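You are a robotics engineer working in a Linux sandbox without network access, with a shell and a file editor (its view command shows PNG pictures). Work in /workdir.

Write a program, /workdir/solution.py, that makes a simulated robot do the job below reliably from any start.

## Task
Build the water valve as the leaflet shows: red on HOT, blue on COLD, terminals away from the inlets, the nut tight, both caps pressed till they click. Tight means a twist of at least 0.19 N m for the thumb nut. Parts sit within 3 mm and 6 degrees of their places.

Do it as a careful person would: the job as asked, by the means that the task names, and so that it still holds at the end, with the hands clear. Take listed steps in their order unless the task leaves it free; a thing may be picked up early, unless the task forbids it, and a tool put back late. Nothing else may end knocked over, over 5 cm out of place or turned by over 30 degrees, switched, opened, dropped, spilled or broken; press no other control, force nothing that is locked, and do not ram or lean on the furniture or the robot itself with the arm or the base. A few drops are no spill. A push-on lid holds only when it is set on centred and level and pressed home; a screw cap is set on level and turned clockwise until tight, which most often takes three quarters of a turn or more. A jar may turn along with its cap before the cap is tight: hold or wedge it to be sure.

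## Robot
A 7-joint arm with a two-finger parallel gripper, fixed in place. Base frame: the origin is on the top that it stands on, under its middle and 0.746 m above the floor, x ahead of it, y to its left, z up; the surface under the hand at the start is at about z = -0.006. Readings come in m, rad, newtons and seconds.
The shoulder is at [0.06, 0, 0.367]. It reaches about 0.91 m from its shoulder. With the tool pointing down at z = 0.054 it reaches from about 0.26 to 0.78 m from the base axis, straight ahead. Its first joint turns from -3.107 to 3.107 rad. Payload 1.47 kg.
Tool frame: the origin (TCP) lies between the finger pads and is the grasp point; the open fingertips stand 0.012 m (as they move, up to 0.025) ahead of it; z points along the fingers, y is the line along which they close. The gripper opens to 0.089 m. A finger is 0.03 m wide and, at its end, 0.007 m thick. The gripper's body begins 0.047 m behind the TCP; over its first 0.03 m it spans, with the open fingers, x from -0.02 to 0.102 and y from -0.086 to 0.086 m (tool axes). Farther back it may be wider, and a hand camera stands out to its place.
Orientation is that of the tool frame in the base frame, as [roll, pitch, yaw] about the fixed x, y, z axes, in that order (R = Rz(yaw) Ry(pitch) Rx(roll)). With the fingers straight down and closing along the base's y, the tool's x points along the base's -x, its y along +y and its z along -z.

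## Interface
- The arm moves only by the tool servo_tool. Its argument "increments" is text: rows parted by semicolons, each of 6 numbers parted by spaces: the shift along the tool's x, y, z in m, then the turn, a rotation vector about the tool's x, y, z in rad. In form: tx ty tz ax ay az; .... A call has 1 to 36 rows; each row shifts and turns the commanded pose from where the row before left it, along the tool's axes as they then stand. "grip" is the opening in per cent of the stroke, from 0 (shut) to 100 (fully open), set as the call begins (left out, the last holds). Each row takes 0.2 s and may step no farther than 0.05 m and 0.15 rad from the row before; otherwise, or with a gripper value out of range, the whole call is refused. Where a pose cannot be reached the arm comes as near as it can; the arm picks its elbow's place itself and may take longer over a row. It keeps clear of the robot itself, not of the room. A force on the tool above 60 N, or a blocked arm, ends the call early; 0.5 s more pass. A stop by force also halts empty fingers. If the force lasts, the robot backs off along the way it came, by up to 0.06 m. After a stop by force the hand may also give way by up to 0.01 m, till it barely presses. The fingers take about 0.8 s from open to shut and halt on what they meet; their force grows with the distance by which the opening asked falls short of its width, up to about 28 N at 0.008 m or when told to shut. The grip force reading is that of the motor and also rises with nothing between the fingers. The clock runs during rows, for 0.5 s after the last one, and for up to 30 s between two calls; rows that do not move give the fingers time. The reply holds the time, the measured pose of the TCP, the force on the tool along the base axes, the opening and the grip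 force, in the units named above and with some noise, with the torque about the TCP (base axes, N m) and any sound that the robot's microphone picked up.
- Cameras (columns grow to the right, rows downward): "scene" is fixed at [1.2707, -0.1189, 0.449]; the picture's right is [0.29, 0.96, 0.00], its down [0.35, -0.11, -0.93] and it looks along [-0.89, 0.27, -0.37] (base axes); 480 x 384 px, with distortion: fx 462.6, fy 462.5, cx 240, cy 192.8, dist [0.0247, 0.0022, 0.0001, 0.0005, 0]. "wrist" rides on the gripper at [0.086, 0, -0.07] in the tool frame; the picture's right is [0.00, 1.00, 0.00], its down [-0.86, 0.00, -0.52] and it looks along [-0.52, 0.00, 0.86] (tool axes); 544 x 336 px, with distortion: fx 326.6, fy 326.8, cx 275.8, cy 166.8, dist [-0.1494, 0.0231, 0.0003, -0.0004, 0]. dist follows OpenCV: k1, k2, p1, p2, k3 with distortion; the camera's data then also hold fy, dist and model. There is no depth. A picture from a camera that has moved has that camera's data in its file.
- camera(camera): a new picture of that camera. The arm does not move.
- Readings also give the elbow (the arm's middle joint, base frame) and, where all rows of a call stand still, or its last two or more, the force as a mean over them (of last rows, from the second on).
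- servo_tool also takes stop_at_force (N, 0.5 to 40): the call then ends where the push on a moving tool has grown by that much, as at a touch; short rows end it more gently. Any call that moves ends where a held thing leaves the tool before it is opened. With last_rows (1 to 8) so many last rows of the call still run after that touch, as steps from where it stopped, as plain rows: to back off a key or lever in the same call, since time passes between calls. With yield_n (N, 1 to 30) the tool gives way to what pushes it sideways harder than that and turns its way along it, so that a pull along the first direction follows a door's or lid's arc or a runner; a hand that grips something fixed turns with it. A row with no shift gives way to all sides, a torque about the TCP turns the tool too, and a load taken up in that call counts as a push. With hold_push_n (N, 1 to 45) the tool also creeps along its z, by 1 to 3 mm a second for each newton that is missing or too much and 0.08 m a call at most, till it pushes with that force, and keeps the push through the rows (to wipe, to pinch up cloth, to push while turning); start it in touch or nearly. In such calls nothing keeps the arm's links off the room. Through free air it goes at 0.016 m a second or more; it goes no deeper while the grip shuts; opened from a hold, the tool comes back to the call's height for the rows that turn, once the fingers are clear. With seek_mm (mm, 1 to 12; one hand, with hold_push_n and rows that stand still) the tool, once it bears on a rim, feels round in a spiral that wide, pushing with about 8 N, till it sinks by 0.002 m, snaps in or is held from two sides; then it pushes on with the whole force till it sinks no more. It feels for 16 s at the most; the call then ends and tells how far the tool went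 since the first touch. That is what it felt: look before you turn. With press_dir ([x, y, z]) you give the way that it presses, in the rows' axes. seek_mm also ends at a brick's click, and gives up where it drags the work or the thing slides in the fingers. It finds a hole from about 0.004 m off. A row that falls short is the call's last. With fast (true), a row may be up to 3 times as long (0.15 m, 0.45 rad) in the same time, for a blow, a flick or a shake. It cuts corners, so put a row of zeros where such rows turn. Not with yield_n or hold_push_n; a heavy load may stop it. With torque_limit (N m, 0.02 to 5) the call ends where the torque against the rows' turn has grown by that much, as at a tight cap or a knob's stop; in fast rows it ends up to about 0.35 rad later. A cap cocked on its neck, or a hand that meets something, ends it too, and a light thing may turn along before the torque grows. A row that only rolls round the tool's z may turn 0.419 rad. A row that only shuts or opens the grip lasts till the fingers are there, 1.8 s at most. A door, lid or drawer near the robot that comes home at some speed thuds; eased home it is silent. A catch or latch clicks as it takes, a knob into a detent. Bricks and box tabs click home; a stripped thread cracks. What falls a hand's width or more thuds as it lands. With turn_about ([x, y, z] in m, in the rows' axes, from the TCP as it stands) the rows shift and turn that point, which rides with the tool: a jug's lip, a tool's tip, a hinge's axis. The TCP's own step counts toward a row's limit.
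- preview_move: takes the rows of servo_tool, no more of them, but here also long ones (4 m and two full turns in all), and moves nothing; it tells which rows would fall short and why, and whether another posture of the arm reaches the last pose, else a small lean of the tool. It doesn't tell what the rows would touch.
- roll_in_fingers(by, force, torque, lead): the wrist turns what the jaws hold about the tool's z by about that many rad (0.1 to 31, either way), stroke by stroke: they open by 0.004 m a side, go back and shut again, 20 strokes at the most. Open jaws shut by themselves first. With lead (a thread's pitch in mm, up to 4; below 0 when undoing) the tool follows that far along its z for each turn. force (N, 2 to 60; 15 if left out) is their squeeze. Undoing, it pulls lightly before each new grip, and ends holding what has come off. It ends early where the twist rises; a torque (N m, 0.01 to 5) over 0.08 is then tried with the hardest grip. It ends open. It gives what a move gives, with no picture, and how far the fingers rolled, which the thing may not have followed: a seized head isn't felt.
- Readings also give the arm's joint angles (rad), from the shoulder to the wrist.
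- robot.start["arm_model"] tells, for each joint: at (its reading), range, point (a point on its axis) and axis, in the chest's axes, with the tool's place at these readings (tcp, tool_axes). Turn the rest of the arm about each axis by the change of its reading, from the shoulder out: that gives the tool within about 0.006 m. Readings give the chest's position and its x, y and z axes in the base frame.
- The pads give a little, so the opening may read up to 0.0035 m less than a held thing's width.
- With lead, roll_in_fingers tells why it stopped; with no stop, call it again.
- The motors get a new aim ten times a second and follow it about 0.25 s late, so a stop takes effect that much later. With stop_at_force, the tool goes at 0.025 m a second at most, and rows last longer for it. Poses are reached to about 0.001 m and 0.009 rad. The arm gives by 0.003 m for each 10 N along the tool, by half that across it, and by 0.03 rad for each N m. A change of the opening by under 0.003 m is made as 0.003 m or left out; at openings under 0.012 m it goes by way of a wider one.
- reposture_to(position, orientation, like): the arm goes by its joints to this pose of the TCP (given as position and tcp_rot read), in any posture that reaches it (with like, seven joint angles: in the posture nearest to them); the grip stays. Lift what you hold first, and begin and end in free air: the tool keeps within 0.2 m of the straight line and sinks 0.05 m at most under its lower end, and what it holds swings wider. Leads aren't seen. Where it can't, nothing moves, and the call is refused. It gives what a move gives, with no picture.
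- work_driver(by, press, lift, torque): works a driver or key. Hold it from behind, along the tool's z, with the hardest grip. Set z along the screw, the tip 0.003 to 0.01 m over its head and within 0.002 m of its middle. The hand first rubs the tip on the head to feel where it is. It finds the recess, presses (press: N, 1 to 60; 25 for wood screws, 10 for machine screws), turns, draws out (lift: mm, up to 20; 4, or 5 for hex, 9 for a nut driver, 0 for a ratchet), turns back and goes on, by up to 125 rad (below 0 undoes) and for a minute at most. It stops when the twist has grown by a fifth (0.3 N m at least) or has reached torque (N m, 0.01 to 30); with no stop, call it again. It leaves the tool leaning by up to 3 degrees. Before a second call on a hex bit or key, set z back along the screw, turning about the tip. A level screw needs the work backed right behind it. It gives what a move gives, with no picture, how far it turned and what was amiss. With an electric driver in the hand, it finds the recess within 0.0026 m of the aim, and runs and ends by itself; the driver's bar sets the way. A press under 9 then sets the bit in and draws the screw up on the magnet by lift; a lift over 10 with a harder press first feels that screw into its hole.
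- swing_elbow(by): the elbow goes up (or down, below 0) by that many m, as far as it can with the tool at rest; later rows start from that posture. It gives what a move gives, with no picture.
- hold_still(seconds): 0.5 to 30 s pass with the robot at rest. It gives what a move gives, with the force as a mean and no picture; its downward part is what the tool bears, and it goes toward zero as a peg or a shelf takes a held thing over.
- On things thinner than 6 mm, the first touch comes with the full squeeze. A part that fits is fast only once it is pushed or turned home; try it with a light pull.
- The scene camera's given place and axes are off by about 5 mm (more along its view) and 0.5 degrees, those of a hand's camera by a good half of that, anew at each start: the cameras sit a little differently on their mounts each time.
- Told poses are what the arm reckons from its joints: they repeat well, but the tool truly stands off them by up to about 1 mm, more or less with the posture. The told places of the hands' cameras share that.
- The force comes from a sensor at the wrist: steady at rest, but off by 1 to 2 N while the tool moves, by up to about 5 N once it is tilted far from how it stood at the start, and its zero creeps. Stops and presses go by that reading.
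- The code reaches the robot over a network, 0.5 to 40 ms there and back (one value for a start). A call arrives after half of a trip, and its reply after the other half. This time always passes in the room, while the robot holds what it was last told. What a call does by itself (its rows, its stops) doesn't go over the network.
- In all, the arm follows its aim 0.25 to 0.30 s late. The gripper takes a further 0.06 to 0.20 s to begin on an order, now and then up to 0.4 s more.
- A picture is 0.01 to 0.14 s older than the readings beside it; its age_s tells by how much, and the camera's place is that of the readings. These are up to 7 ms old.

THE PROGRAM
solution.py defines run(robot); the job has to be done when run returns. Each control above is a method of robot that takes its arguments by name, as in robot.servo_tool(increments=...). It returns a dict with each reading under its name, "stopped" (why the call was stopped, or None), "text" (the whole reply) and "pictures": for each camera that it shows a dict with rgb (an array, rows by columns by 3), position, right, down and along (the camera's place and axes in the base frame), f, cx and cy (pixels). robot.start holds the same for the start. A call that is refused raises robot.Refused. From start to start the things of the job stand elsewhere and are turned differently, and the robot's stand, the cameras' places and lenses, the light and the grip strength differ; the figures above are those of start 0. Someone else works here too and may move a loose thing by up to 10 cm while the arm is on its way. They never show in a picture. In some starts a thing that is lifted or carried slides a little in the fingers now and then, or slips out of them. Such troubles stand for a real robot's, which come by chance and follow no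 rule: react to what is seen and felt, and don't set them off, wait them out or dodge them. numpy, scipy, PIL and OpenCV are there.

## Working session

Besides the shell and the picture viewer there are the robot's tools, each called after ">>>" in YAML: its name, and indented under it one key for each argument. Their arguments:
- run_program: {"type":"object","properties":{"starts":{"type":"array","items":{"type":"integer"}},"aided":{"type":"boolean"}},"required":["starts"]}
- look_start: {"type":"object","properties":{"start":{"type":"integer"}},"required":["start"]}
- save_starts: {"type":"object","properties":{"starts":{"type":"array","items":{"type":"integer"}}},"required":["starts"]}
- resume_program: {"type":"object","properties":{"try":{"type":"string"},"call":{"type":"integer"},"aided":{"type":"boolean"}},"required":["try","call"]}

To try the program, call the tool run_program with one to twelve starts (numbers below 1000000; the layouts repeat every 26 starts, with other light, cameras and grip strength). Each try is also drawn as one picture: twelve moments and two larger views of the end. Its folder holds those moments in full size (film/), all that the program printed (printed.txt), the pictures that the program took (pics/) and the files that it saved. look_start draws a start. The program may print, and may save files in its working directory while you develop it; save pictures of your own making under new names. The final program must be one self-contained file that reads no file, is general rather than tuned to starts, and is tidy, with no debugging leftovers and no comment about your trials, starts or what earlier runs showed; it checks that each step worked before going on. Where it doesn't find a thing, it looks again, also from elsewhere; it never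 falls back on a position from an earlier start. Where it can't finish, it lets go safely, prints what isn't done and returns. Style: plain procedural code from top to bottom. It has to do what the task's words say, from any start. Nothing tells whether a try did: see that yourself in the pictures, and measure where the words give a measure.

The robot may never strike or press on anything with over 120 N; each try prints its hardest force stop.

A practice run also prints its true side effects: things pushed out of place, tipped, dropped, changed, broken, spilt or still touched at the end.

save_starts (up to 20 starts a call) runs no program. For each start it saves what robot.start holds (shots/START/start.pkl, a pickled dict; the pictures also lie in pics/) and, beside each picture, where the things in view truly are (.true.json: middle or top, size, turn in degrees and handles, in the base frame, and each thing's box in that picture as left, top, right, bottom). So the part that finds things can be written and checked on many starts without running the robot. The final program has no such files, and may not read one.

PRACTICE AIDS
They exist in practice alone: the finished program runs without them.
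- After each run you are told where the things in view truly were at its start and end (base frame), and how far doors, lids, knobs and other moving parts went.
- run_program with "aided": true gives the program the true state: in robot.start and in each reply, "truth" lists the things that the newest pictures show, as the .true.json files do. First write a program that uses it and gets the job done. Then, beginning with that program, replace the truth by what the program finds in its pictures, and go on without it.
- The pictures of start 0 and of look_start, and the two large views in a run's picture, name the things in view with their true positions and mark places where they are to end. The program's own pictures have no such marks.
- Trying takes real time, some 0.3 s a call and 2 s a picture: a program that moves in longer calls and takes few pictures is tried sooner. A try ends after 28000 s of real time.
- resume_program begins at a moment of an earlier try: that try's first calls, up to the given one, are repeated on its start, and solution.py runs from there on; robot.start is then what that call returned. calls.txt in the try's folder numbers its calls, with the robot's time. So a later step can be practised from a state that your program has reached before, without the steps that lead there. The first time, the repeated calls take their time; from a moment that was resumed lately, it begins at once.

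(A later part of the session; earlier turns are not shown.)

```bash
cd /workdir; wc -l solution.py; ls; ls runs | tail -20; df -h . | tail -1; python3 -c "import ast;ast.parse(open('solution.py').read())"
```

```text
1481 solution.py
dev
pics
runs
shots
solution.py
src
start0
029_start71
029_start72
029_start73
029_start74
030_start75
030_start76
030_start77
030_start78
030_start79
030_start80
030_start81
030_start82
031_start55
031_start56
031_start58
031_start61
031_start64
031_start67
031_start69
031_start72
/dev/vda        252G  6.7G   75G   9% /
```

```bash
cd /workdir; sed -n 1,520p solution.py
```

```text
"""Builds the water inlet valve. Lengths are in mm, angles in rad, poses are 4 x 4 matrices."""
import re
from collections import namedtuple
from contextlib import suppress
from functools import cache
from types import SimpleNamespace

import cv2
import numpy as np
from numpy.lib.stride_tricks import sliding_window_view
from scipy.ndimage import uniform_filter
from scipy.optimize import least_squares
from scipy.spatial import KDTree
from scipy.spatial.transform import Rotation

cv2.setNumThreads(1)

PI = np.pi
UP = np.array([0.0, 0.0, 1.0])
SHOULDER = np.array([60.0, 0.0, 367.0])
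EYE = np.array([86.0, 0.0, -70.0])
STAND = (-135, 138, -122, 232, -50, 102)
CRUISE = 175
STAGE = 480
TILTS = (0, -0.15, -0.3, -0.45, -0.6, -0.8, -1, 0.15, 0.3, 0.45, 0.6)

# Layers of a picture: two for the direction of edges, then one for each class of colour.
EDGE_COS, EDGE_SIN, TABLE, THING, RED, BLUE, BRASS, GREY, DARK, LIGHT = range(10)
MIRROR = 'grey when it lies, but the colour of the table when it stands'
BORDER = 64

# Shapes stand on z = 0. A cone is (colour, x, y, z0, z1, r0, r1), a box is
# (colour, x0, x1, y0, y1, z0, z1), a hole is (x, y, z0, z1, r). A plain is a circle (z, r) that
# shows no edge, and a pipe is a box that only hides things. mark is a radius that a part's mouth
# exceeds only at its foot. The valve's x runs from HOT to COLD, its y from the inlets to the outlet.
SIDES = (-29, 29)
SHAPES = {
    'valve': dict(
        cones=[(THING, x, y, z0, z1, r, r) for x in SIDES for y, z0, z1, r in
               ((0, 30, 43.5, 18.1), (-52, 47, 50, 16.6), (-52, 50, 60, 13.4))]
        + [(THING, 0, 0, 84, 101, 3, 3)],
        boxes=[(THING, -82, 82, -88.2, 33.8, 0, 13.7), (THING, -72, 72, -82.4, 23.7, 15.9, 16),
               (RED, -49, -9, -81.2, -70.4, 16, 16.1), (BLUE, 9, 49, -81.2, -70.4, 16, 16.1)],
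        holes=[(x, y, z0, z1, r) for x in SIDES for y, z0, z1, r in
               ((0, 36, 43.5, 12.7), (-52, 50, 60, 10), (-52, 49.9, 50, 5.9))],
        pipes=[(-4.6, 4.6, -4.6, 4.6, 16, 84), (-7, 7, 0, 44, 20, 34), (-42, -16, -64, 13, 16, 33),
               (16, 42, -64, 13, 16, 33), (-40, -18, -63, -41, 16, 47), (18, 40, -63, -41, 16, 47)]),
    'diaphragm': dict(cones=[(GREY, 0, 0, 0, 3, 12, 12), (BRASS, 0, 0, 3, 17, 6.6, 6.6)],
                      holes=[(0, 0, 3, 17, 4.6)]),
    'plunger': dict(cones=[(MIRROR, 0, 0, 0, 1.7, 2.8, 4), (MIRROR, 0, 0, 1.7, 30.3, 4, 4), (GREY, 0, 0, 30.3, 32, 4, 2.8)]),
    'guide tube': dict(cones=[(GREY, 0, 0, 0, 4.5, 12, 12), (GREY, 0, 0, 4.5, 7.7, 16, 16),
                              (GREY, 0, 0, 7.7, 18.7, 9.7, 9.7), (GREY, 0, 0, 18.7, 51, 6.6, 6.6),
                              (GREY, 0, 0, 51, 55, 6.6, 4.6)]),
    'yoke plate': dict(boxes=[(BRASS, -44, 44, -13, 13, 0, 3)],
                       holes=[(-29, 0, 0, 3, 7), (0, 0, 0, 3, 3.3), (29, 0, 0, 3, 7)]),
    'thumb nut': dict(cones=[(BRASS, 0, 0, 0, 7, 7, 7), (BRASS, 0, 0, 7, 17, 12.4, 12.4)],
                      holes=[(0, 0, 0, 17, 3.1)]),
    'inlet screen': dict(cones=[(DARK, 0, 0, 0, 4, 9.4, 9.4), (LIGHT, 0, 0, 4, 19, 9.4, 9.4)],
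                         pipes=[(-3, 3, -3, 3, 19, 22.6)]),
}
for word, colour in (('red', RED), ('blue', BLUE)):
    SHAPES[word + ' cap'] = dict(cones=[(colour, 0, 0, 0, 25.6, 16, 16)], holes=[(0, 0, 0, 23, 13.7)],
                                 plains=[(25.6, 6.9)], mark=12.4)
    SHAPES[word + ' solenoid'] = dict(
        cones=[(colour, 0, 0, 0, 26, 16, 16)], holes=[(0, 0, 0, 26, 6.9)], mark=7.95,
        boxes=[(colour, -9, 9, 12, 22.1, 9.5, 21.3)] + [(None, x - 0.4, x + 0.4, 22, 31, 12.4, 18.7) for x in (-5.1, 5.1)])

# patch: colour, radius and height of what shows best from above
# width: how thick the part is where it is held
# shoulder, tip: the height that the fingers must stay over, and that of their ends
# entry, seat: the height of its foot over the table where it meets the valve, and where it is home
# leans: how far its axis is from upright when it lies on another face
# steady: the lean from which it still falls back on its foot
Spec = namedtuple('Spec', 'patch width shoulder tip entry seat leans steady')
PARTS = {
    'diaphragm': Spec((THING, 12, 6), 13.2, 3, 8.5, 43.5, 36, (1.94, PI), 0.7),
    'plunger': Spec((GREY, 4, 31), 8, 0, 16.5, 53, 39, (PI / 2,), 0.1),
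    'guide tube': Spec((GREY, 15, 14), 13.2, 19, 32, 71, 39, (1.78,), 0.3),
    'red solenoid': Spec((RED, 18, 16), 32, 0, 12, 94, 57.7, (PI / 2,), 0.45),
    'blue solenoid': Spec((BLUE, 18, 16), 32, 0, 12, 94, 57.7, (PI / 2,), 0.45),
    'yoke plate': Spec((BRASS, 24, 12), 26, -12, -5, 101, 83.7, (), 0),
    'thumb nut': Spec((BRASS, 13, 13), 24.8, 0, 6, 101, 86.7, (0.91, PI / 2, PI), 0.3),
    'inlet screen': Spec((GREY, 11, 12), 18.8, 0, 11, 60, 50, (PI / 2, PI), 0.35),
    'red cap': Spec((RED, 18, 14), 32, 0, 8, 72, 50, (PI / 2, PI), 0.45),
    'blue cap': Spec((BLUE, 18, 14), 32, 0, 8, 72, 50, (PI / 2, PI), 0.45),
}
REVERSIBLE = ('plunger', 'yoke plate')
IN_PLAIN_SIGHT = ('yoke plate', 'thumb nut', 'red cap', 'blue cap')

# The leaflet's steps: the part and its place on the valve.
STEPS = ([(kind, x, 0) for kind in ('diaphragm', 'plunger', 'guide tube') for x in SIDES]
         + [('red solenoid', -29, 0), ('blue solenoid', 29, 0), ('yoke plate', 0, 0), ('thumb nut', 0, 0),
            ('inlet screen', -29, -52), ('inlet screen', 29, -52), ('red cap', -29, -52), ('blue cap', 29, -52)])

# What the program knows while it runs.
W = SimpleNamespace()


class Trouble(Exception):
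    """A step can't be done."""


class Setback(Exception):
    """A step went wrong, but may be tried again."""


# ---------------------------------------------------------------- geometry

def frame(place=(0, 0, 0), yaw=0.0, lean=0.0, spin=0.0):
    pose = np.eye(4)
    pose[:3, :3] = Rotation.from_euler('ZYZ', [yaw, lean, spin]).as_matrix()
    pose[:3, 3] = place
    return pose


def apply(pose, points):
    return np.asarray(points) @ pose[:3, :3].T + pose[:3, 3]


def local(pose, points):
    return (np.asarray(points) - pose[:3, 3]) @ pose[:3, :3]


def between(first, second):
    return np.linalg.solve(first, second)


def shifted(pose, by, turn=(0, 0, 0)):
    """The pose moved along, and turned about, the base axes through its own origin."""
    new = pose.copy()
    new[:3, :3] = Rotation.from_rotvec(turn).as_matrix() @ pose[:3, :3]
    new[:3, 3] += by
    return new


def wrap(angle):
    return (angle + PI) % (2 * PI) - PI


def yaw_of(pose):
    return np.arctan2(-pose[0, 1], pose[1, 1])


def apart(first, second):
    return np.linalg.norm(first[:2, 3] - second[:2, 3])


def grid(*axes):
    return np.stack(np.meshgrid(*axes, indexing='ij'), -1).reshape(-1, len(axes)).astype(float)


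def circle(x, y, z, radius, count):
    angle = np.arange(count) * 2 * PI / count
    cos, sin = np.cos(angle), np.sin(angle)
    return np.stack([x + radius * cos, y + radius * sin, z + 0 * cos, -sin, cos, 0 * cos], 1)


def segment(start, end, pitch):
    way = np.subtract(end, start)
    length = np.linalg.norm(way)
    count = int(length / pitch + 0.3)
    return np.hstack([start + np.outer(np.arange(count) + 0.5, way) / max(count, 1), np.tile(way / length, (count, 1))])


def box_gap(limits, points):
    gaps = [np.maximum(limits[2 * i] - points[..., i], points[..., i] - limits[2 * i + 1]) for i in range(3)]
    return np.maximum(np.maximum(gaps[0], gaps[1]), gaps[2])


def gap(kind, points):
    """Rough distance of points, given in a shape's frame, from that shape; negative inside."""
    shape = SHAPES[kind]
    px, py, pz = points[..., 0], points[..., 1], points[..., 2]
    least = np.full(px.shape, 1e3, px.dtype)
    for _, x, y, z0, z1, r0, r1 in shape.get('cones', ()):
        side = np.sqrt((px - x) ** 2 + (py - y) ** 2) - r0 - (r1 - r0) * np.clip((pz - z0) / (z1 - z0), 0, 1)
        least = np.minimum(least, np.maximum(side, np.maximum(z0 - pz, pz - z1)))
    for limits in shape.get('boxes', []) + shape.get('pipes', []):
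        least = np.minimum(least, box_gap(limits[-6:], points))
    for x, y, z0, z1, radius in shape.get('holes', ()):
        inside = ((px - x) ** 2 + (py - y) ** 2 < radius ** 2) & (pz >= z0) & (pz <= z1)
        least = np.where(inside, np.maximum(least, 0), least)
    return least


def outline(kind, pose, eye, pitch):
    """Points on the edges that the eye sees, in the shape's frame, with their directions and weights."""
    shape = SHAPES[kind]
    eye = local(pose, eye)
    rings, lines = set(), []
    for _, x, y, z0, z1, r0, r1 in shape.get('cones', ()):
        rings |= {(x, y, z0, r0), (x, y, z1, r1)}
        off = np.hypot(eye[0] - x, eye[1] - y)
        at_eye = r0 + (r1 - r0) * (eye[2] - z0) / (z1 - z0)
        for side in (-1, 1) if abs(at_eye) < off else ():
            angle = np.arctan2(eye[1] - y, eye[0] - x) + side * np.arccos(at_eye / off)
            out = np.array([np.cos(angle), np.sin(angle), 0])
            lines.append(segment((x, y, z0) + r0 * out, (x, y, z1) + r1 * out, pitch * np.linalg.norm(eye) / off))
    for x, y, z0, z1, radius in shape.get('holes', ()):
        rings |= {(x, y, z0, radius), (x, y, z1, radius)}
    for _, x0, x1, y0, y1, z0, z1 in shape.get('boxes', ()):
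        corners = grid((x0, x1), (y0, y1), (z0, z1))
        lines += [segment(corners[i], corners[i | bit], pitch) for i in range(8) for bit in (1, 2, 4) if not i & bit]
    lines += [circle(*ring, int(2 * PI * max(ring[3], 5) / pitch) + 4) for ring in sorted(rings)]
    count = sum(map(len, lines))
    lines += [circle(0, 0, z, radius, int(2 * PI * radius / pitch)) for z, radius in shape.get('plains', ())]
    edges = np.vstack(lines)
    weight = np.where(np.arange(len(edges)) < count, 1.0, -2.0)
    toward = eye - edges[:, :3]
    toward /= np.linalg.norm(toward, axis=1, keepdims=True)
    steps = np.cumsum(np.linspace(0.6, 4, 36))[:, None]
    seen = gap(kind, (edges[:, None, :3] + toward[:, None] * steps).astype(np.float32)).min(1) > -0.15
    return edges[seen, :3], edges[seen, 3:], weight[seen]


def pieces(kind, pose):
    """The colour and the hull points of each convex piece of a shape, from the lowest up."""
    shape = SHAPES[kind]
    found = [(paint, np.vstack([circle(x, y, z0, r0, 16), circle(x, y, z1, r1, 16)])[:, :3])
             for paint, x, y, z0, z1, r0, r1 in shape.get('cones', ())]
    found += [(box[0], grid(box[1:3], box[3:5], box[5:7])) for box in shape.get('boxes', ())]
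    return [(paint, apply(pose, points)) for paint, points in sorted(found, key=lambda piece: piece[1][:, 2].max())]


def hull(kind, pose):
    return np.vstack([points for _, points in pieces(kind, pose)])


def skin(kind, pose):
    """Points all over the outside of a shape."""
    shape = SHAPES[kind]
    points = [circle(x, y, z, radius, 24)[:, :3] for _, x, y, z0, z1, r0, r1 in shape.get('cones', ())
              for z, radius in np.linspace((z0, r0), (z1, r1), int((z1 - z0) / 2.5) + 2)]
    points += [grid(*(np.linspace(low, high, int((high - low) / 7) + 2) for low, high in np.reshape(box[-6:], (3, 2))))
               for box in shape.get('boxes', []) + shape.get('pipes', [])]
    return apply(pose, np.vstack(points))


@cache
def height_of(kind):
    return skin(kind, np.eye(4))[:, 2].max()


def middle(kind, pose):
    return apply(pose, UP * height_of(kind) / 2)


def flipped(kind, pose):
    return pose @ frame(UP * height_of(kind), lean=PI)


# ---------------------------------------------------------------- pictures

def soft(value, width):
    return np.clip(0.5 + value / width, 0, 1)


def fingertip(width):
    """How far the fingertips stand ahead of the TCP."""
    return np.interp(width, (0, 20, 36, 53, 72, 89), (24.4, 25, 24.4, 22.6, 18.5, 12.6))


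def prepare(shot, tool, width):
    """Turns a wrist picture into layers of edge direction and of colour class."""
    told = frame(np.multiply(shot['position'], 1000))
    told[:3, :3] = Rotation.from_matrix(np.transpose([shot['right'], shot['down'], shot['along']])).as_matrix()
    pic = SimpleNamespace(told=told, focal=np.array([shot['f'], shot.get('fy', shot['f'])]),
                          centre=np.array([shot['cx'], shot['cy']]), dist=np.array(shot.get('dist', np.zeros(5)), float))
    rgb = np.asarray(shot['rgb'], np.float32)
    pic.open = np.ones(rgb.shape[:2], np.uint8)
    for side in (-1, 1):
        finger = np.vstack([grid((-18, 18), (width / 2 - 3, width / 2 + out), [fingertip(width) - back])
                            for out, back in ((11, -2), (34, 45), (50, 80))]) * (1, side, 1)
        cv2.fillConvexPoly(pic.open, cv2.convexHull(project(pic, apply(tool, finger)).astype(np.int32)), 0)

    logs = np.log(cv2.GaussianBlur(rgb, (0, 0), 0.9) + 6)
    red, blue = logs[..., 0] - logs[..., 1], logs[..., 2] - logs[..., 1]
    green = -0.6 * red - 0.4 * blue
    sample = (green > 0.07) & (red < -0.05) & (blue < 0.08) & (pic.open > 0)
    if sample.mean() > 0.03:
        W.green, W.red = np.median(green[sample]), np.median(red[sample])
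    table = soft(green / W.green - 0.52, 0.3) * soft(red / W.red - 0.35, 0.3) * soft(0.24 - blue, 0.1)
    thing = 1 - table
    grey = thing * soft(0.3 - abs(red), 0.15) * soft(0.4 - abs(blue), 0.15)
    lighting = cv2.GaussianBlur(np.dstack([(table + 0.01) * logs[..., 1], table + 0.01]), (0, 0), 7)
    dimness = lighting[..., 0] / lighting[..., 1] - logs[..., 1]
    dark, glint = soft(dimness - 0.35, 0.3), 0.65 * np.maximum(soft(-dimness - 0.3, 0.2), soft(rgb.min(2) - 215, 30))
    glare = 0.75 * thing * soft(logs[..., 1] - np.median(logs[..., 1]) + 0.1, 0.15) * soft(blue + 0.32, 0.1)
    classes = [table, thing, np.maximum(soft(red - 0.3, 0.2), glare * soft(red - 0.11, 0.08)),
               np.maximum(soft(blue - red - 0.5, 0.2) * soft(blue - 0.14, 0.1), glare * soft(blue - red - 0.19, 0.08) * soft(blue - 0.04, 0.08)),
               thing * np.maximum(soft(-blue - 0.3, 0.2), glint), grey, grey * dark, grey * (1 - dark)]

    sharp = cv2.GaussianBlur(rgb, (0, 0), 0.6)
    shade = np.dstack([np.log(sharp + 15), 2 * green])
    dx, dy = (cv2.Scharr(shade, -1, i, 1 - i, scale=1 / 32) for i in (1, 0))
    xx, yy, xy = (dx * dx).sum(2), (dy * dy).sum(2), (dx * dy).sum(2)
    total = xx + yy + 0.06 ** 2
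    layers = np.rint(100 * np.stack([(xx - yy) / total, 2 * xy / total] + classes)).astype(np.int8)
    pic.layers = np.pad(layers, ((0, 0), (BORDER, BORDER), (BORDER, BORDER)))
    pic.tones = (32 * sharp - 16 * sharp.mean(2, keepdims=True)).astype(np.int16)
    return pic


def camera(pic, mount=None):
    mount = W.mount if mount is None else mount
    return pic.told @ shifted(np.eye(4), mount[:3], mount[3:] / 1000)


def project(pic, points, mount=None):
    seen = local(camera(pic, mount), points)
    x, y = (seen[..., i] / np.maximum(seen[..., 2], 5) for i in (0, 1))
    k1, k2, p1, p2, k3 = pic.dist
    r2 = np.minimum(x * x + y * y, 2)
    scale = 1 + r2 * (k1 + r2 * (k2 + r2 * k3)) + 2 * (p1 * y + p2 * x)
    return np.stack([x * scale + p2 * r2, y * scale + p1 * r2], -1) * pic.focal + pic.centre


def unproject(pic, pixel, height):
    """The point at that height which a pixel shows."""
    flat = ((np.asarray(pixel, float) - pic.centre) / pic.focal).reshape(1, 1, 2)
    eye = camera(pic)
    ray = eye[:3, :3] @ np.append(cv2.undistortPoints(flat, np.eye(3), pic.dist), 1)
    return eye[:3, 3] + ray * (height - eye[2, 3]) / min(ray[2], -0.05)


def shown(pic, pixels, margin=2):
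    """Which pixels lie in the picture and not behind the fingers."""
    size = np.array(pic.open.shape[::-1])
    col, row = np.clip(np.rint(pixels), 0, size - 1).astype(int).T
    return ((pixels >= margin) & (pixels < size - margin)).all(-1) & (pic.open[row, col] > 0)


def without(pic, things, margin=4):
    """The picture with these things, given as kinds and poses, left out."""
    rest = SimpleNamespace(**dict(vars(pic), open=pic.open.copy()))
    for kind, pose in things:
        for _, points in pieces(kind, pose):
            cv2.fillConvexPoly(rest.open, cv2.convexHull(np.rint(project(pic, points)).astype(np.int32)), 0)
    rest.open = cv2.erode(rest.open, np.ones((2 * margin + 1, 2 * margin + 1)))
    return rest


def changes(pic, earlier):
    """The picture with all that an earlier one from the same place also shows counted as table."""
    now, then = (cv2.GaussianBlur(np.log(np.float32(view.tones + view.tones.mean(2, keepdims=True) + 400)), (0, 0), 0.8)
                 for view in (pic, earlier))
    corners = apply(W.valve, grid((-70, 70), (-80, 25), (25,)))
    warp = cv2.getPerspectiveTransform(*(np.float32(project(view, corners)) for view in (earlier, pic)))
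    then = cv2.warpPerspective(then, warp, pic.open.shape[::-1], borderMode=cv2.BORDER_REPLICATE)
    now -= np.median(now - then, axis=(0, 1))
    now, then = (np.dstack([logs.mean(2), 2.5 * np.diff(logs)]) for logs in (now, then))
    near = np.ones((3, 3))
    new = soft(np.maximum(now - cv2.dilate(then, near), cv2.erode(then, near) - now).max(2) - 0.12, 0.12)
    new = np.pad(cv2.morphologyEx(new, cv2.MORPH_CLOSE, near), BORDER)
    new *= np.pad(0.3 + 0.7 * without(pic, W.fitted, 1).open, BORDER)
    layers = pic.layers * new
    layers[:TABLE] = pic.layers[:TABLE] * np.minimum(0.3 + 2 * cv2.dilate(new, near), 1)
    layers[TABLE] = np.maximum(pic.layers[TABLE], 100 - 100 * new)
    return SimpleNamespace(**dict(vars(pic), layers=layers.astype(np.int8)))


def layer_at(pic, layer, pixels):
    col, row = np.clip(np.rint(pixels) + BORDER, 0, np.array(pic.layers.shape[:0:-1]) - 1).astype(int).T
    return pic.layers[layer, row, col] / 100


def edges_in(pic, kind, pose, spacing):
    """The shape's edge points, their pixels, their normals in the picture and their weights."""
    eye = camera(pic)[:3, 3]
    pitch = spacing * np.linalg.norm(eye - pose[:3, 3]) / pic.focal[0]
    points, along, weight = outline(kind, pose, eye, pitch * (2 if kind == 'valve' else 1))
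    pixels, ahead = project(pic, apply(pose, [points, points + 0.1 * along]))
    normal = (ahead - pixels)[:, ::-1] * (1, -1)
    return points, pixels, normal / (np.linalg.norm(normal, axis=1, keepdims=True) + 1e-9), weight


def sweep(pic, layer, pixels, weight, reach):
    """A weighted sum of a layer over the pixels, for each shift of them by up to reach."""
    windows = sliding_window_view(pic.layers[layer], (2 * reach + 1, 2 * reach + 1))
    col, row = np.clip(np.rint(pixels) + BORDER - reach, 0, np.array(windows.shape[1::-1]) - 1).astype(int).T
    return np.einsum('i,ijk->jk', np.float32(weight / 100), windows[row, col].astype(np.float32))


def edge_sweep(pic, pixels, normal, weight, reach):
    return (sweep(pic, EDGE_COS, pixels, weight * (normal[:, 0] ** 2 - normal[:, 1] ** 2), reach)
            + sweep(pic, EDGE_SIN, pixels, weight * 2 * normal[:, 0] * normal[:, 1], reach))


def scores(pic, kind, pose, reach):
    """How well, from 0 to 1, a shape fits a picture for each shift by up to reach pixels."""
    _, pixels, normal, weight = edges_in(pic, kind, pose, 2)
    edge = edge_sweep(pic, pixels, normal, weight / weight[weight > 0].sum(), reach)

    corner = np.floor(pixels.min(0)) - 8
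    canvas = np.zeros(np.minimum(pixels.max(0) - corner + 9, 900).astype(int)[::-1], np.uint8)
    from_top = local(pose, pic.told[:3, 3])[2] > 0
    patches = pieces(kind, pose)[::1 if from_top else -1]
    patches += [(None, apply(pose, circle(x, y, z1 if from_top else z0, r, 16)[:, :3]))
                for x, y, z0, z1, r in SHAPES[kind].get('holes', ()) if r < 10]
    for paint, points in patches:
        shape = cv2.convexHull(np.rint((project(pic, points) - corner) * 8).astype(np.int32))
        paint = (abs(pose[2, 2]) < 0.7 and GREY) if paint == MIRROR else paint
        cv2.fillConvexPoly(canvas, shape, paint or 1, shift=3)
    outside = cv2.distanceTransform(np.uint8(canvas == 0), cv2.DIST_L2, 3)
    canvas[(outside > 2) & (outside < 5)] = TABLE
    shares, weights = {}, []
    for paint in np.unique(canvas[canvas > 1]):
        spots = np.argwhere(canvas == paint)[:, ::-1] + corner
        weights += [len(spots) if paint in (DARK, LIGHT) else 1] * int(paint != TABLE)
        spots = spots[::len(spots) // 90 + 1]
        shares[paint] = sweep(pic, paint, spots, np.full(len(spots), 1 / len(spots)), reach)
    around = 0.4 + 0.6 * shares.pop(TABLE, 1)
    colour = sum(weight * share for weight, share in zip(weights, shares.values())) / max(sum(weights), 1)
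    return np.sqrt(np.maximum(edge, 0) * colour * around)


def match(pic, kind, pose, reach):
    """Slides a shape by up to reach pixels; gives the best score and the pose there."""
    score = scores(pic, kind, pose, reach)
    best = np.unravel_index(score.argmax(), score.shape)
    centre = middle(kind, pose)
    return score[best], shifted(pose, unproject(pic, project(pic, centre) + best[::-1] - reach, centre[2]) - centre)


def likeness(pic, kind, pose, reach=2):
    """How well, from 0 to 1, a shape's edges show in their place; 1 where too much is hidden to tell."""
    _, pixels, normal, weight = edges_in(pic, kind, pose, 2)
    weight = 1.0 * (weight > 0) * shown(pic, pixels)
    return edge_sweep(pic, pixels, normal, weight / weight.sum(), reach).max() if weight.mean() > 0.3 else 1


def nearest_edges(pic, pixels, normal, reach):
    """How far along each normal the clearest nearby edge lies, and how strong it is."""
    steps = np.arange(-reach - 1, reach + 1.01, 0.25)
    profile = 0
    for aside in (-1, 0, 1):
        spots = (pixels + aside * normal[:, ::-1] * (1, -1))[:, None] + normal[:, None] * steps[:, None]
        profile += cv2.remap(pic.tones, spots.astype(np.float32), None, cv2.INTER_CUBIC, borderMode=cv2.BORDER_REPLICATE) / 48
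    rise = np.linalg.norm(profile[:, 6:] - profile[:, :-6], axis=2)
    before, here, after, steps = rise[:, :-2], rise[:, 1:-1], rise[:, 2:], steps[4:-4]
    merit = np.sqrt(here) * ((here >= before) & (here > after)) * np.exp(-0.7 * (steps / reach) ** 2)
    best = np.arange(len(merit)), merit.argmax(1)
    finer = 0.125 * (before - after)[best] / np.minimum((before - 2 * here + after)[best], -1e-6)
    return steps[best[1]] + np.clip(finer, -0.2, 0.2), merit[best] ** 2


def refine(pics, kind, pose, free, reaches=(3, 2, 1.5)):
    """Fits a shape's edges to pictures. free lists what may change: 0 to 2 its place, 3 to 5 its
    turn, 6 to 11 the camera's mounting. Gives the pose; the mounting is kept in W."""
    free = list(free)
    for reach in reaches:
        found = []
        for pic in pics:
            points, pixels, normal, weight = edges_in(pic, kind, pose, 2)
            offset, strength = nearest_edges(pic, pixels, normal, reach)
            good = (strength > 4) & (weight > 0) & shown(pic, pixels, 4)
            found.append((pic, points[good], (pixels + normal * offset[:, None])[good], normal[good]))

        def changed(values):
            change = np.zeros(12)
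            change[free] = values
            return shifted(pose, change[:3], change[3:6] / 50), W.mount + change[6:]

        def misfit(values):
            new, mount = changed(values)
            return np.concatenate([((project(pic, apply(new, points), mount) - pixels) * normal).sum(1)
                                   for pic, points, pixels, normal in found] + [0.05 * values])

        pose, W.mount = changed(least_squares(misfit, np.zeros(len(free)), loss='cauchy', f_scale=reach / 4,
                                              max_nfev=10, xtol=1e-3, ftol=1e-4).x)
    return pose


def blobs(pic, paint, radius, height, count):
    """The places at that height where the picture best shows a patch of that colour and radius."""
    size = radius * pic.focal[0] / np.linalg.norm(unproject(pic, pic.centre, height) - camera(pic)[:3, 3])
    layer, table = (pic.layers[i, BORDER:-BORDER, BORDER:-BORDER] / np.float32(100) for i in (paint, TABLE))
    inner, outer = (int(size * factor) | 1 for factor in (1.5, 4))
    patch = cv2.GaussianBlur(cv2.blur(layer * pic.open, (inner, inner)), (0, 0), 1 + size / 8)
    merit = (patch - cv2.blur(layer, (outer, outer))) * cv2.blur(table, (outer + 8, outer + 8))
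    peaks = np.argwhere((merit == cv2.dilate(merit, np.ones((inner + 6, inner + 6)))) & (merit > 0.06))
    peaks = peaks[np.argsort(-merit[tuple(peaks.T)])[:count]]
    return [unproject(pic, peak[::-1], height) for peak in peaks], size


# ---------------------------------------------------------------- moving

def hand(place, heading, tilt=0.0):
    """A tool pose. The camera looks toward the heading; a tilt above 0 swings the fingers that way."""
    return frame(place, heading, PI - tilt)


def tilt_of(pose):
    return np.arctan2(-pose[2, 0], -pose[2, 2])


def inward(place):
    """The heading from a place to the shoulder."""
    return np.arctan2(place[1], place[0] - SHOULDER[0]) + PI


def polar(pose):
    """A tool pose as distance, direction to the shoulder, height, turn of the wrist and tilt."""
    place = pose[:3, 3]
    return np.array([np.hypot(*(place - SHOULDER)[:2]), inward(place), place[2],
                     wrap(yaw_of(pose) - inward(place)), tilt_of(pose)])


def from_polar(distance, direction, height, turn=0.0, tilt=0.0):
    place = (SHOULDER[0] - distance * np.cos(direction), -distance * np.sin(direction), height)
    return hand(place, direction + turn, tilt)


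def posture(pose, most_roll=2.85):
    """Joint angles, elbow up, for a tool pose, and whether the pose is within reach."""
    wrist = apply(pose, (0, 0, -246.8)) - SHOULDER
    swing = np.arctan2(wrist[1], wrist[0])
    out = np.array([np.cos(swing), np.sin(swing), 0])
    slant = np.arctan2(pose[:3, 2] @ out, -pose[2, 2])
    ahead, above = wrist @ out - 76 * np.cos(slant), wrist[2] - 76 * np.sin(slant)
```

>>> run_program:
  starts: [83,84,85,86,87,88,89,90]

```text
start 83: the program ran to its end; ended at 1001 s after 594 calls; force stops 0; side effects: none; picture: runs/032_start83/film.png
truly, at the start (base frame, m): valve diaphragm middle [0.736, -0.121, 0.007], turned -175.0 degrees; valve plunger middle [0.761, -0.214, 0.015], turned -61.0 degrees; guide tube middle [0.671, 0.043, 0.026], turned 121.0 degrees; red solenoid middle [0.373, 0.076, 0.012], turned -24.0 degrees; inlet screen middle [0.589, 0.085, 0.01], turned 64.0 degrees; valve diaphragm middle [0.618, 0.002, 0.007], turned 120.0 degrees; valve plunger middle [0.602, 0.049, 0.015], turned 164.0 degrees; guide tube middle [0.645, -0.213, 0.026], turned -102.0 degrees; blue solenoid middle [0.355, -0.12, 0.012], turned 131.0 degrees; inlet screen middle [0.523, -0.232, 0.01], turned 125.0 degrees; yoke plate middle [0.324, -0.196, 0.012], turned -177.0 degrees; red dust cap middle [0.421, -0.179, 0.012], turned -10.0 degrees; blue dust cap middle [0.339, -0.294, 0.012], turned 173.0 degrees; thumb nut middle [0.473, 0.046, 0.007], turned 64.0 degrees; plate rest middle [0.324, -0.196, 0.005], turned -177.0 degrees; leaflet middle [0.613, -0.38, 0.132], turned -171.0 degrees
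truly, at the end (base frame, m): guide tube middle [0.516, -0.146, 0.065], turned 108.0 degrees; red solenoid middle [0.575, -0.147, 0.07], turned -173.0 degrees; guide tube middle [0.574, -0.139, 0.065], turned -95.0 degrees; blue solenoid middle [0.518, -0.154, 0.07], turned -174.0 degrees; yoke plate middle [0.546, -0.143, 0.084], turned -173.0 degrees; red dust cap middle [0.567, -0.087, 0.062], turned -54.0 degrees; blue dust cap middle [0.51, -0.094, 0.062], turned 166.0 degrees; thumb nut middle [0.545, -0.142, 0.094], turned -18.0 degrees; plate rest middle [0.324, -0.196, 0.005], turned -177.0 degrees; plunger holder middle [0.734, -0.168, 0.006], turned -173.0 degrees; leaflet middle [0.613, -0.38, 0.132], turned -171.0 degrees
All parts are fitted.

start 84: the program ran to its end; ended at 1063 s after 615 calls; force stops 0; side effects: none; picture: runs/032_start84/film.png
truly, at the start (base frame, m): valve diaphragm middle [0.361, 0.129, 0.005], turned 13.0 degrees; valve plunger middle [0.293, -0.019, 0.012], turned -113.0 degrees; guide tube middle [0.255, -0.043, 0.024], turned 108.0 degrees; red solenoid middle [0.545, -0.12, 0.009], turned -65.0 degrees; inlet screen middle [0.478, -0.038, 0.008], turned -35.0 degrees; valve diaphragm middle [0.321, -0.187, 0.005], turned 162.0 degrees; valve plunger middle [0.333, 0.194, 0.012], turned 91.0 degrees; guide tube middle [0.402, -0.253, 0.024], turned -81.0 degrees; blue solenoid middle [0.482, -0.435, 0.009], turned 168.0 degrees; inlet screen middle [0.249, 0.113, 0.008], turned 70.0 degrees; yoke plate middle [0.617, -0.223, 0.01], turned -73.0 degrees; red dust cap middle [0.68, -0.194, 0.009], turned 139.0 degrees; blue dust cap middle [0.596, -0.3, 0.009], turned 39.0 degrees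; thumb nut middle [0.474, -0.269, 0.005], turned -116.0 degrees; leaflet middle [0.582, 0.079, 0.129], turned -54.0 degrees; plate rest middle [0.617, -0.223, 0.002], turned -73.0 degrees
truly, at the end (base frame, m): guide tube middle [0.409, -0.096, 0.063], turned 93.0 degrees; red solenoid middle [0.416, -0.092, 0.067], turned -50.0 degrees; guide tube middle [0.446, -0.141, 0.063], turned -67.0 degrees; blue solenoid middle [0.452, -0.137, 0.067], turned -51.0 degrees; yoke plate middle [0.427, -0.119, 0.082], turned -51.0 degrees; red dust cap middle [0.369, -0.129, 0.059], turned -152.0 degrees; blue dust cap middle [0.406, -0.174, 0.059], turned 108.0 degrees; thumb nut middle [0.428, -0.118, 0.092], turned -169.0 degrees; plate rest middle [0.617, -0.223, 0.002], turned -73.0 degrees; plunger holder middle [0.348, 0.055, 0.003], turned -51.0 degrees; leaflet middle [0.582, 0.079, 0.129], turned -54.0 degrees
diaphragm: it is no longer where it was seen; trying again
All parts are fitted.

start 85: the program ran to its end; ended at 1065 s after 650 calls; force stops 0; side effects: none; picture: runs/032_start85/film.png
truly, at the start (base frame, m): valve diaphragm middle [0.127, 0.273, 0.003], turned 27.0 degrees; valve plunger middle [0.311, -0.021, 0.011], turned 103.0 degrees; guide tube middle [0.359, -0.003, 0.022], turned 168.0 degrees; red solenoid middle [0.466, 0.057, 0.008], turned -13.0 degrees; inlet screen middle [0.337, 0.191, 0.006], turned 120.0 degrees; valve diaphragm middle [0.362, 0.077, 0.003], turned 99.0 degrees; valve plunger middle [0.585, 0.21, 0.011], turned -42.0 degrees; guide tube middle [0.194, 0.169, 0.022], turned 70.0 degrees; blue solenoid middle [0.571, 0.276, 0.008], turned -179.0 degrees; inlet screen middle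 [0.321, 0.135, 0.006], turned -47.0 degrees; yoke plate middle [0.691, 0.185, 0.008], turned -8.0 degrees; red dust cap middle [0.702, 0.359, 0.008], turned -109.0 degrees; blue dust cap middle [0.605, 0.1, 0.008], turned -20.0 degrees; thumb nut middle [0.786, 0.123, 0.003], turned 121.0 degrees
truly, at the end (base frame, m): guide tube middle [0.453, 0.189, 0.061], turned -172.0 degrees; red solenoid middle [0.454, 0.196, 0.066], turned 1.0 degrees; guide tube middle [0.512, 0.187, 0.061], turned 68.0 degrees; blue solenoid middle [0.512, 0.195, 0.066], turned 0.0 degrees; yoke plate middle [0.483, 0.188, 0.08], turned -1.0 degrees; red dust cap middle [0.452, 0.137, 0.058], turned -50.0 degrees; blue dust cap middle [0.51, 0.135, 0.058], turned 60.0 degrees; thumb nut middle [0.483, 0.188, 0.09], turned 132.0 degrees; plate rest middle [0.691, 0.185, 0.001], turned -8.0 degrees; plunger holder middle [0.3, 0.241, 0.002], turned -2.0 degrees; leaflet middle [0.402, 0.446, 0.128], turned 5.0 degrees
inlet screen: it is no longer where it was seen; trying again
All parts are fitted.

start 86: the program ran to its end; ended at 1111 s after 647 calls; force stops 0; side effects: none; picture: runs/032_start86/film.png
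truly, at the start (base frame, m): valve diaphragm middle [0.446, 0.37, 0.002], turned 27.0 degrees; valve plunger middle [0.717, 0.425, 0.009], turned 88.0 degrees; guide tube middle [0.568, 0.203, 0.021], turned -85.0 degrees; red solenoid middle [0.261, 0.279, 0.006], turned -123.0 degrees; inlet screen middle [0.544, 0.354, 0.004], turned 47.0 degrees; valve diaphragm middle [0.482, 0.457, 0.002], turned -111.0 degrees; valve plunger middle [0.609, 0.443, 0.009], turned -32.0 degrees; guide tube middle [0.32, 0.22, 0.021], turned 7.0 degrees; blue solenoid middle [0.332, 0.356, 0.006], turned -10.0 degrees; inlet screen middle [0.433, 0.433, 0.004], turned -109.0 degrees; yoke plate middle [0.337, 0.087, 0.007], turned -153.0 degrees; red dust cap middle [0.286, 0.0, 0.006], turned 174.0 degrees; blue dust cap middle [0.263, 0.152, 0.006], turned -80.0 degrees; thumb nut middle [0.208, -0.032, 0.002], turned 104.0 degrees; plunger holder middle [0.619, 0.309, 0.0], turned -134.0 degrees; plate rest middle [0.337, 0.087, -0.001], turned -153.0 degrees
truly, at the end (base frame, m): guide tube middle [0.476, 0.232, 0.06], turned -74.0 degrees; red solenoid middle [0.482, 0.227, 0.064], turned -134.0 degrees; guide tube middle [0.435, 0.19, 0.06], turned -8.0 degrees; blue solenoid middle [0.441, 0.185, 0.064], turned -135.0 degrees; yoke plate middle [0.456, 0.211, 0.078], turned -135.0 degrees; red dust cap middle [0.438, 0.267, 0.056], turned 129.0 degrees; blue dust cap middle [0.398, 0.226, 0.056], turned -164.0 degrees; thumb nut middle [0.455, 0.21, 0.088], turned 77.0 degrees; plate rest middle [0.337, 0.087, -0.001], turned -153.0 degrees; plunger holder middle [0.619, 0.309, 0.0], turned -134.0 degrees; leaflet middle [0.645, 0.022, 0.126], turned -147.0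 degrees
diaphragm: it is no longer where it was seen; trying again
All parts are fitted.

start 87: the program ran to its end; ended at 1359 s after 819 calls; force stops 0; side effects: none; picture: runs/032_start87/film.png
truly, at the start (base frame, m): valve diaphragm middle [0.29, -0.025, 0.008], turned 49.0 degrees; valve plunger middle [0.439, 0.134, 0.016], turned 28.0 degrees; guide tube middle [0.57, -0.117, 0.027], turned 170.0 degrees; red solenoid middle [0.681, -0.335, 0.013], turned 11.0 degrees; inlet screen middle [0.237, 0.201, 0.011], turned 0.0 degrees; valve diaphragm middle [0.224, 0.014, 0.008], turned 122.0 degrees; valve plunger middle [0.253, 0.12, 0.016], turned -150.0 degrees; guide tube middle [0.302, 0.236, 0.027], turned 124.0 degrees; blue solenoid middle [0.556, -0.302, 0.013], turned 130.0 degrees; inlet screen middle [0.479, 0.063, 0.011], turned -40.0 degrees; yoke plate middle [0.67, -0.096, 0.013], turned -40.0 degrees; red dust cap middle [0.311, -0.206, 0.013], turned -140.0 degrees; blue dust cap middle [0.63, -0.193, 0.013], turned -126.0 degrees; thumb nut middle [0.311, -0.098, 0.008], turned 141.0 degrees; plate rest middle [0.67, -0.096, 0.006], turned -40.0 degrees; plunger holder middle [0.343, 0.14, 0.016], turned -41.0 degrees
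truly, at the end (base frame, m): guide tube middle [0.475, -0.036, 0.066], turned -176.0 degrees; red solenoid middle [0.435, 0.007, 0.071], turned -40.0 degrees; guide tube middle [0.43, 0.002, 0.066], turned 65.0 degrees; blue solenoid middle [0.48, -0.03, 0.071], turned -39.0 degrees; yoke plate middle [0.452, -0.018, 0.085], turned -39.0 degrees; red dust cap middle [0.396, -0.038, 0.063], turned 132.0 degrees; blue dust cap middle [0.44, -0.076, 0.063], turned -56.0 degrees; thumb nut middle [0.452, -0.017, 0.095], turned 88.0 degrees; plunger holder middle [0.343, 0.14, 0.016], turned -41.0 degrees; plate rest middle [0.67, -0.096, 0.006], turned -40.0 degrees; leaflet middle [0.62, 0.206, 0.132], turned -48.0 degrees
red cap: it slipped out of the fingers; trying again
All parts are fitted.

start 88: the program ran to its end; ended at 1255 s after 784 calls; force stops 0; side effects: none; picture: runs/032_start88/film.png
truly, at the start (base frame, m): valve diaphragm middle [0.289, 0.097, 0.002], turned 155.0 degrees; valve plunger middle [0.41, 0.184, 0.009], turned 172.0 degrees; guide tube middle [0.366, 0.399, 0.021], turned -150.0 degrees; red solenoid middle [0.779, 0.23, 0.006], turned -150.0 degrees; inlet screen middle [0.221, 0.167, 0.005], turned 93.0 degrees; valve diaphragm middle [0.468, 0.066, 0.002], turned 105.0 degrees; valve plunger middle [0.524, 0.248, 0.009], turned -68.0 degrees; guide tube middle [0.277, 0.25, 0.021], turned 171.0 degrees; blue solenoid middle [0.722, 0.334, 0.006], turned -83.0 degrees; inlet screen middle [0.332, 0.13, 0.005], turned 133.0 degrees; yoke plate middle [0.578, 0.416, 0.007], turned 11.0 degrees; red dust cap middle [0.534, 0.183, 0.006], turned 27.0 degrees; blue dust cap middle [0.624, 0.266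, 0.006], turned 166.0 degrees; thumb nut middle [0.398, 0.137, 0.002], turned 21.0 degrees
truly, at the end (base frame, m): guide tube middle [0.452, 0.317, 0.06], turned -177.0 degrees; red solenoid middle [0.394, 0.322, 0.064], turned 3.0 degrees; guide tube middle [0.394, 0.314, 0.06], turned 144.0 degrees; blue solenoid middle [0.451, 0.324, 0.064], turned 4.0 degrees; yoke plate middle [0.423, 0.316, 0.079], turned 3.0 degrees; red dust cap middle [0.397, 0.262, 0.056], turned 101.0 degrees; blue dust cap middle [0.455, 0.266, 0.056], turned -154.0 degrees; thumb nut middle [0.423, 0.316, 0.089], turned -28.0 degrees; plate rest middle [0.578, 0.416, -0.001], turned 11.0 degrees; plunger holder middle [0.235, 0.352, 0.0], turned 4.0 degrees; leaflet middle [0.397, 0.548, 0.126], turned 4.0 degrees
blue cap: it slipped out of the fingers; trying again
All parts are fitted.

start 89: the program ran to its end; ended at 1110 s after 656 calls; force stops 0; side effects: none; picture: runs/032_start89/film.png
truly, at the start (base frame, m): valve diaphragm middle [0.453, 0.361, 0.003], turned -19.0 degrees; valve plunger middle [0.45, 0.087, 0.01], turned 170.0 degrees; guide tube middle [0.307, 0.145, 0.022], turned 85.0 degrees; red solenoid middle [0.773, 0.197, 0.007], turned 48.0 degrees; inlet screen middle [0.107, 0.368, 0.006], turned 46.0 degrees; valve diaphragm middle [0.371, 0.021, 0.003], turned -67.0 degrees; valve plunger middle [0.443, 0.15, 0.01], turned -59.0 degrees; guide tube middle [0.21, 0.119, 0.022], turned 31.0 degrees; blue solenoid middle [0.295, 0.238, 0.007], turned 18.0 degrees; inlet screen middle [0.283, 0.379, 0.006], turned 173.0 degrees; yoke plate middle [0.531, 0.4, 0.008], turned 0.0 degrees; red dust cap middle [0.727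, 0.328, 0.007], turned 97.0 degrees; blue dust cap middle [0.559, 0.322, 0.007], turned -107.0 degrees; thumb nut middle [0.673, 0.321, 0.003], turned 165.0 degrees
truly, at the end (base frame, m): guide tube middle [0.406, 0.279, 0.061], turned 77.0 degrees; red solenoid middle [0.406, 0.286, 0.065], turned 2.0 degrees; guide tube middle [0.464, 0.28, 0.061], turned 25.0 degrees; blue solenoid middle [0.465, 0.288, 0.065], turned -1.0 degrees; yoke plate middle [0.435, 0.28, 0.08], turned 1.0 degrees; red dust cap middle [0.407, 0.227, 0.057], turned 162.0 degrees; blue dust cap middle [0.465, 0.228, 0.057], turned -46.0 degrees; thumb nut middle [0.435, 0.279, 0.09], turned 102.0 degrees; plate rest middle [0.531, 0.4, 0.0], turned 0.0 degrees; plunger holder middle [0.25, 0.326, 0.001], turned 0.0 degrees; leaflet middle [0.402, 0.552, 0.127], turned 5.0 degrees
All parts are fitted.

start 90: the program ran to its end; ended at 1120 s after 679 calls; force stops 0; side effects: none; picture: runs/032_start90/film.png
truly, at the start (base frame, m): valve diaphragm middle [0.134, 0.456, 0.006], turned -156.0 degrees; valve plunger middle [0.378, 0.411, 0.014], turned 15.0 degrees; guide tube middle [0.38, 0.157, 0.025], turned 157.0 degrees; red solenoid middle [0.431, 0.388, 0.011], turned -64.0 degrees; inlet screen middle [0.208, 0.137, 0.009], turned 43.0 degrees; valve diaphragm middle [0.132, 0.281, 0.006], turned -84.0 degrees; valve plunger middle [0.322, 0.209, 0.014], turned -158.0 degrees; guide tube middle [0.452, 0.155, 0.025], turned 95.0 degrees; blue solenoid middle [0.316, 0.09, 0.011], turned -109.0 degrees; inlet screen middle [0.095, 0.39, 0.009], turned -120.0 degrees; yoke plate middle [0.561, 0.298, 0.011], turned 6.0 degrees; red dust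 cap middle [0.729, 0.455, 0.011], turned 137.0 degrees; blue dust cap middle [0.779, 0.363, 0.011], turned -39.0 degrees; thumb nut middle [0.69, 0.271, 0.006], turned -110.0 degrees; plate rest middle [0.561, 0.298, 0.004], turned 6.0 degrees
truly, at the end (base frame, m): guide tube middle [0.385, 0.321, 0.064], turned 152.0 degrees; red solenoid middle [0.384, 0.329, 0.069], turned 4.0 degrees; guide tube middle [0.442, 0.325, 0.064], turned 99.0 degrees; blue solenoid middle [0.441, 0.332, 0.069], turned 4.0 degrees; yoke plate middle [0.414, 0.323, 0.083], turned 3.0 degrees; red dust cap middle [0.388, 0.269, 0.061], turned -160.0 degrees; blue dust cap middle [0.446, 0.273, 0.061], turned 23.0 degrees; thumb nut middle [0.413, 0.323, 0.093], turned -170.0 degrees; plate rest middle [0.561, 0.298, 0.004], turned 6.0 degrees; plunger holder middle [0.225, 0.358, 0.014], turned 4.0 degrees; leaflet middle [0.401, 0.578, 0.13], turned 16.0 degrees
red solenoid: it is no longer where it was seen; trying again
All parts are fitted.
```

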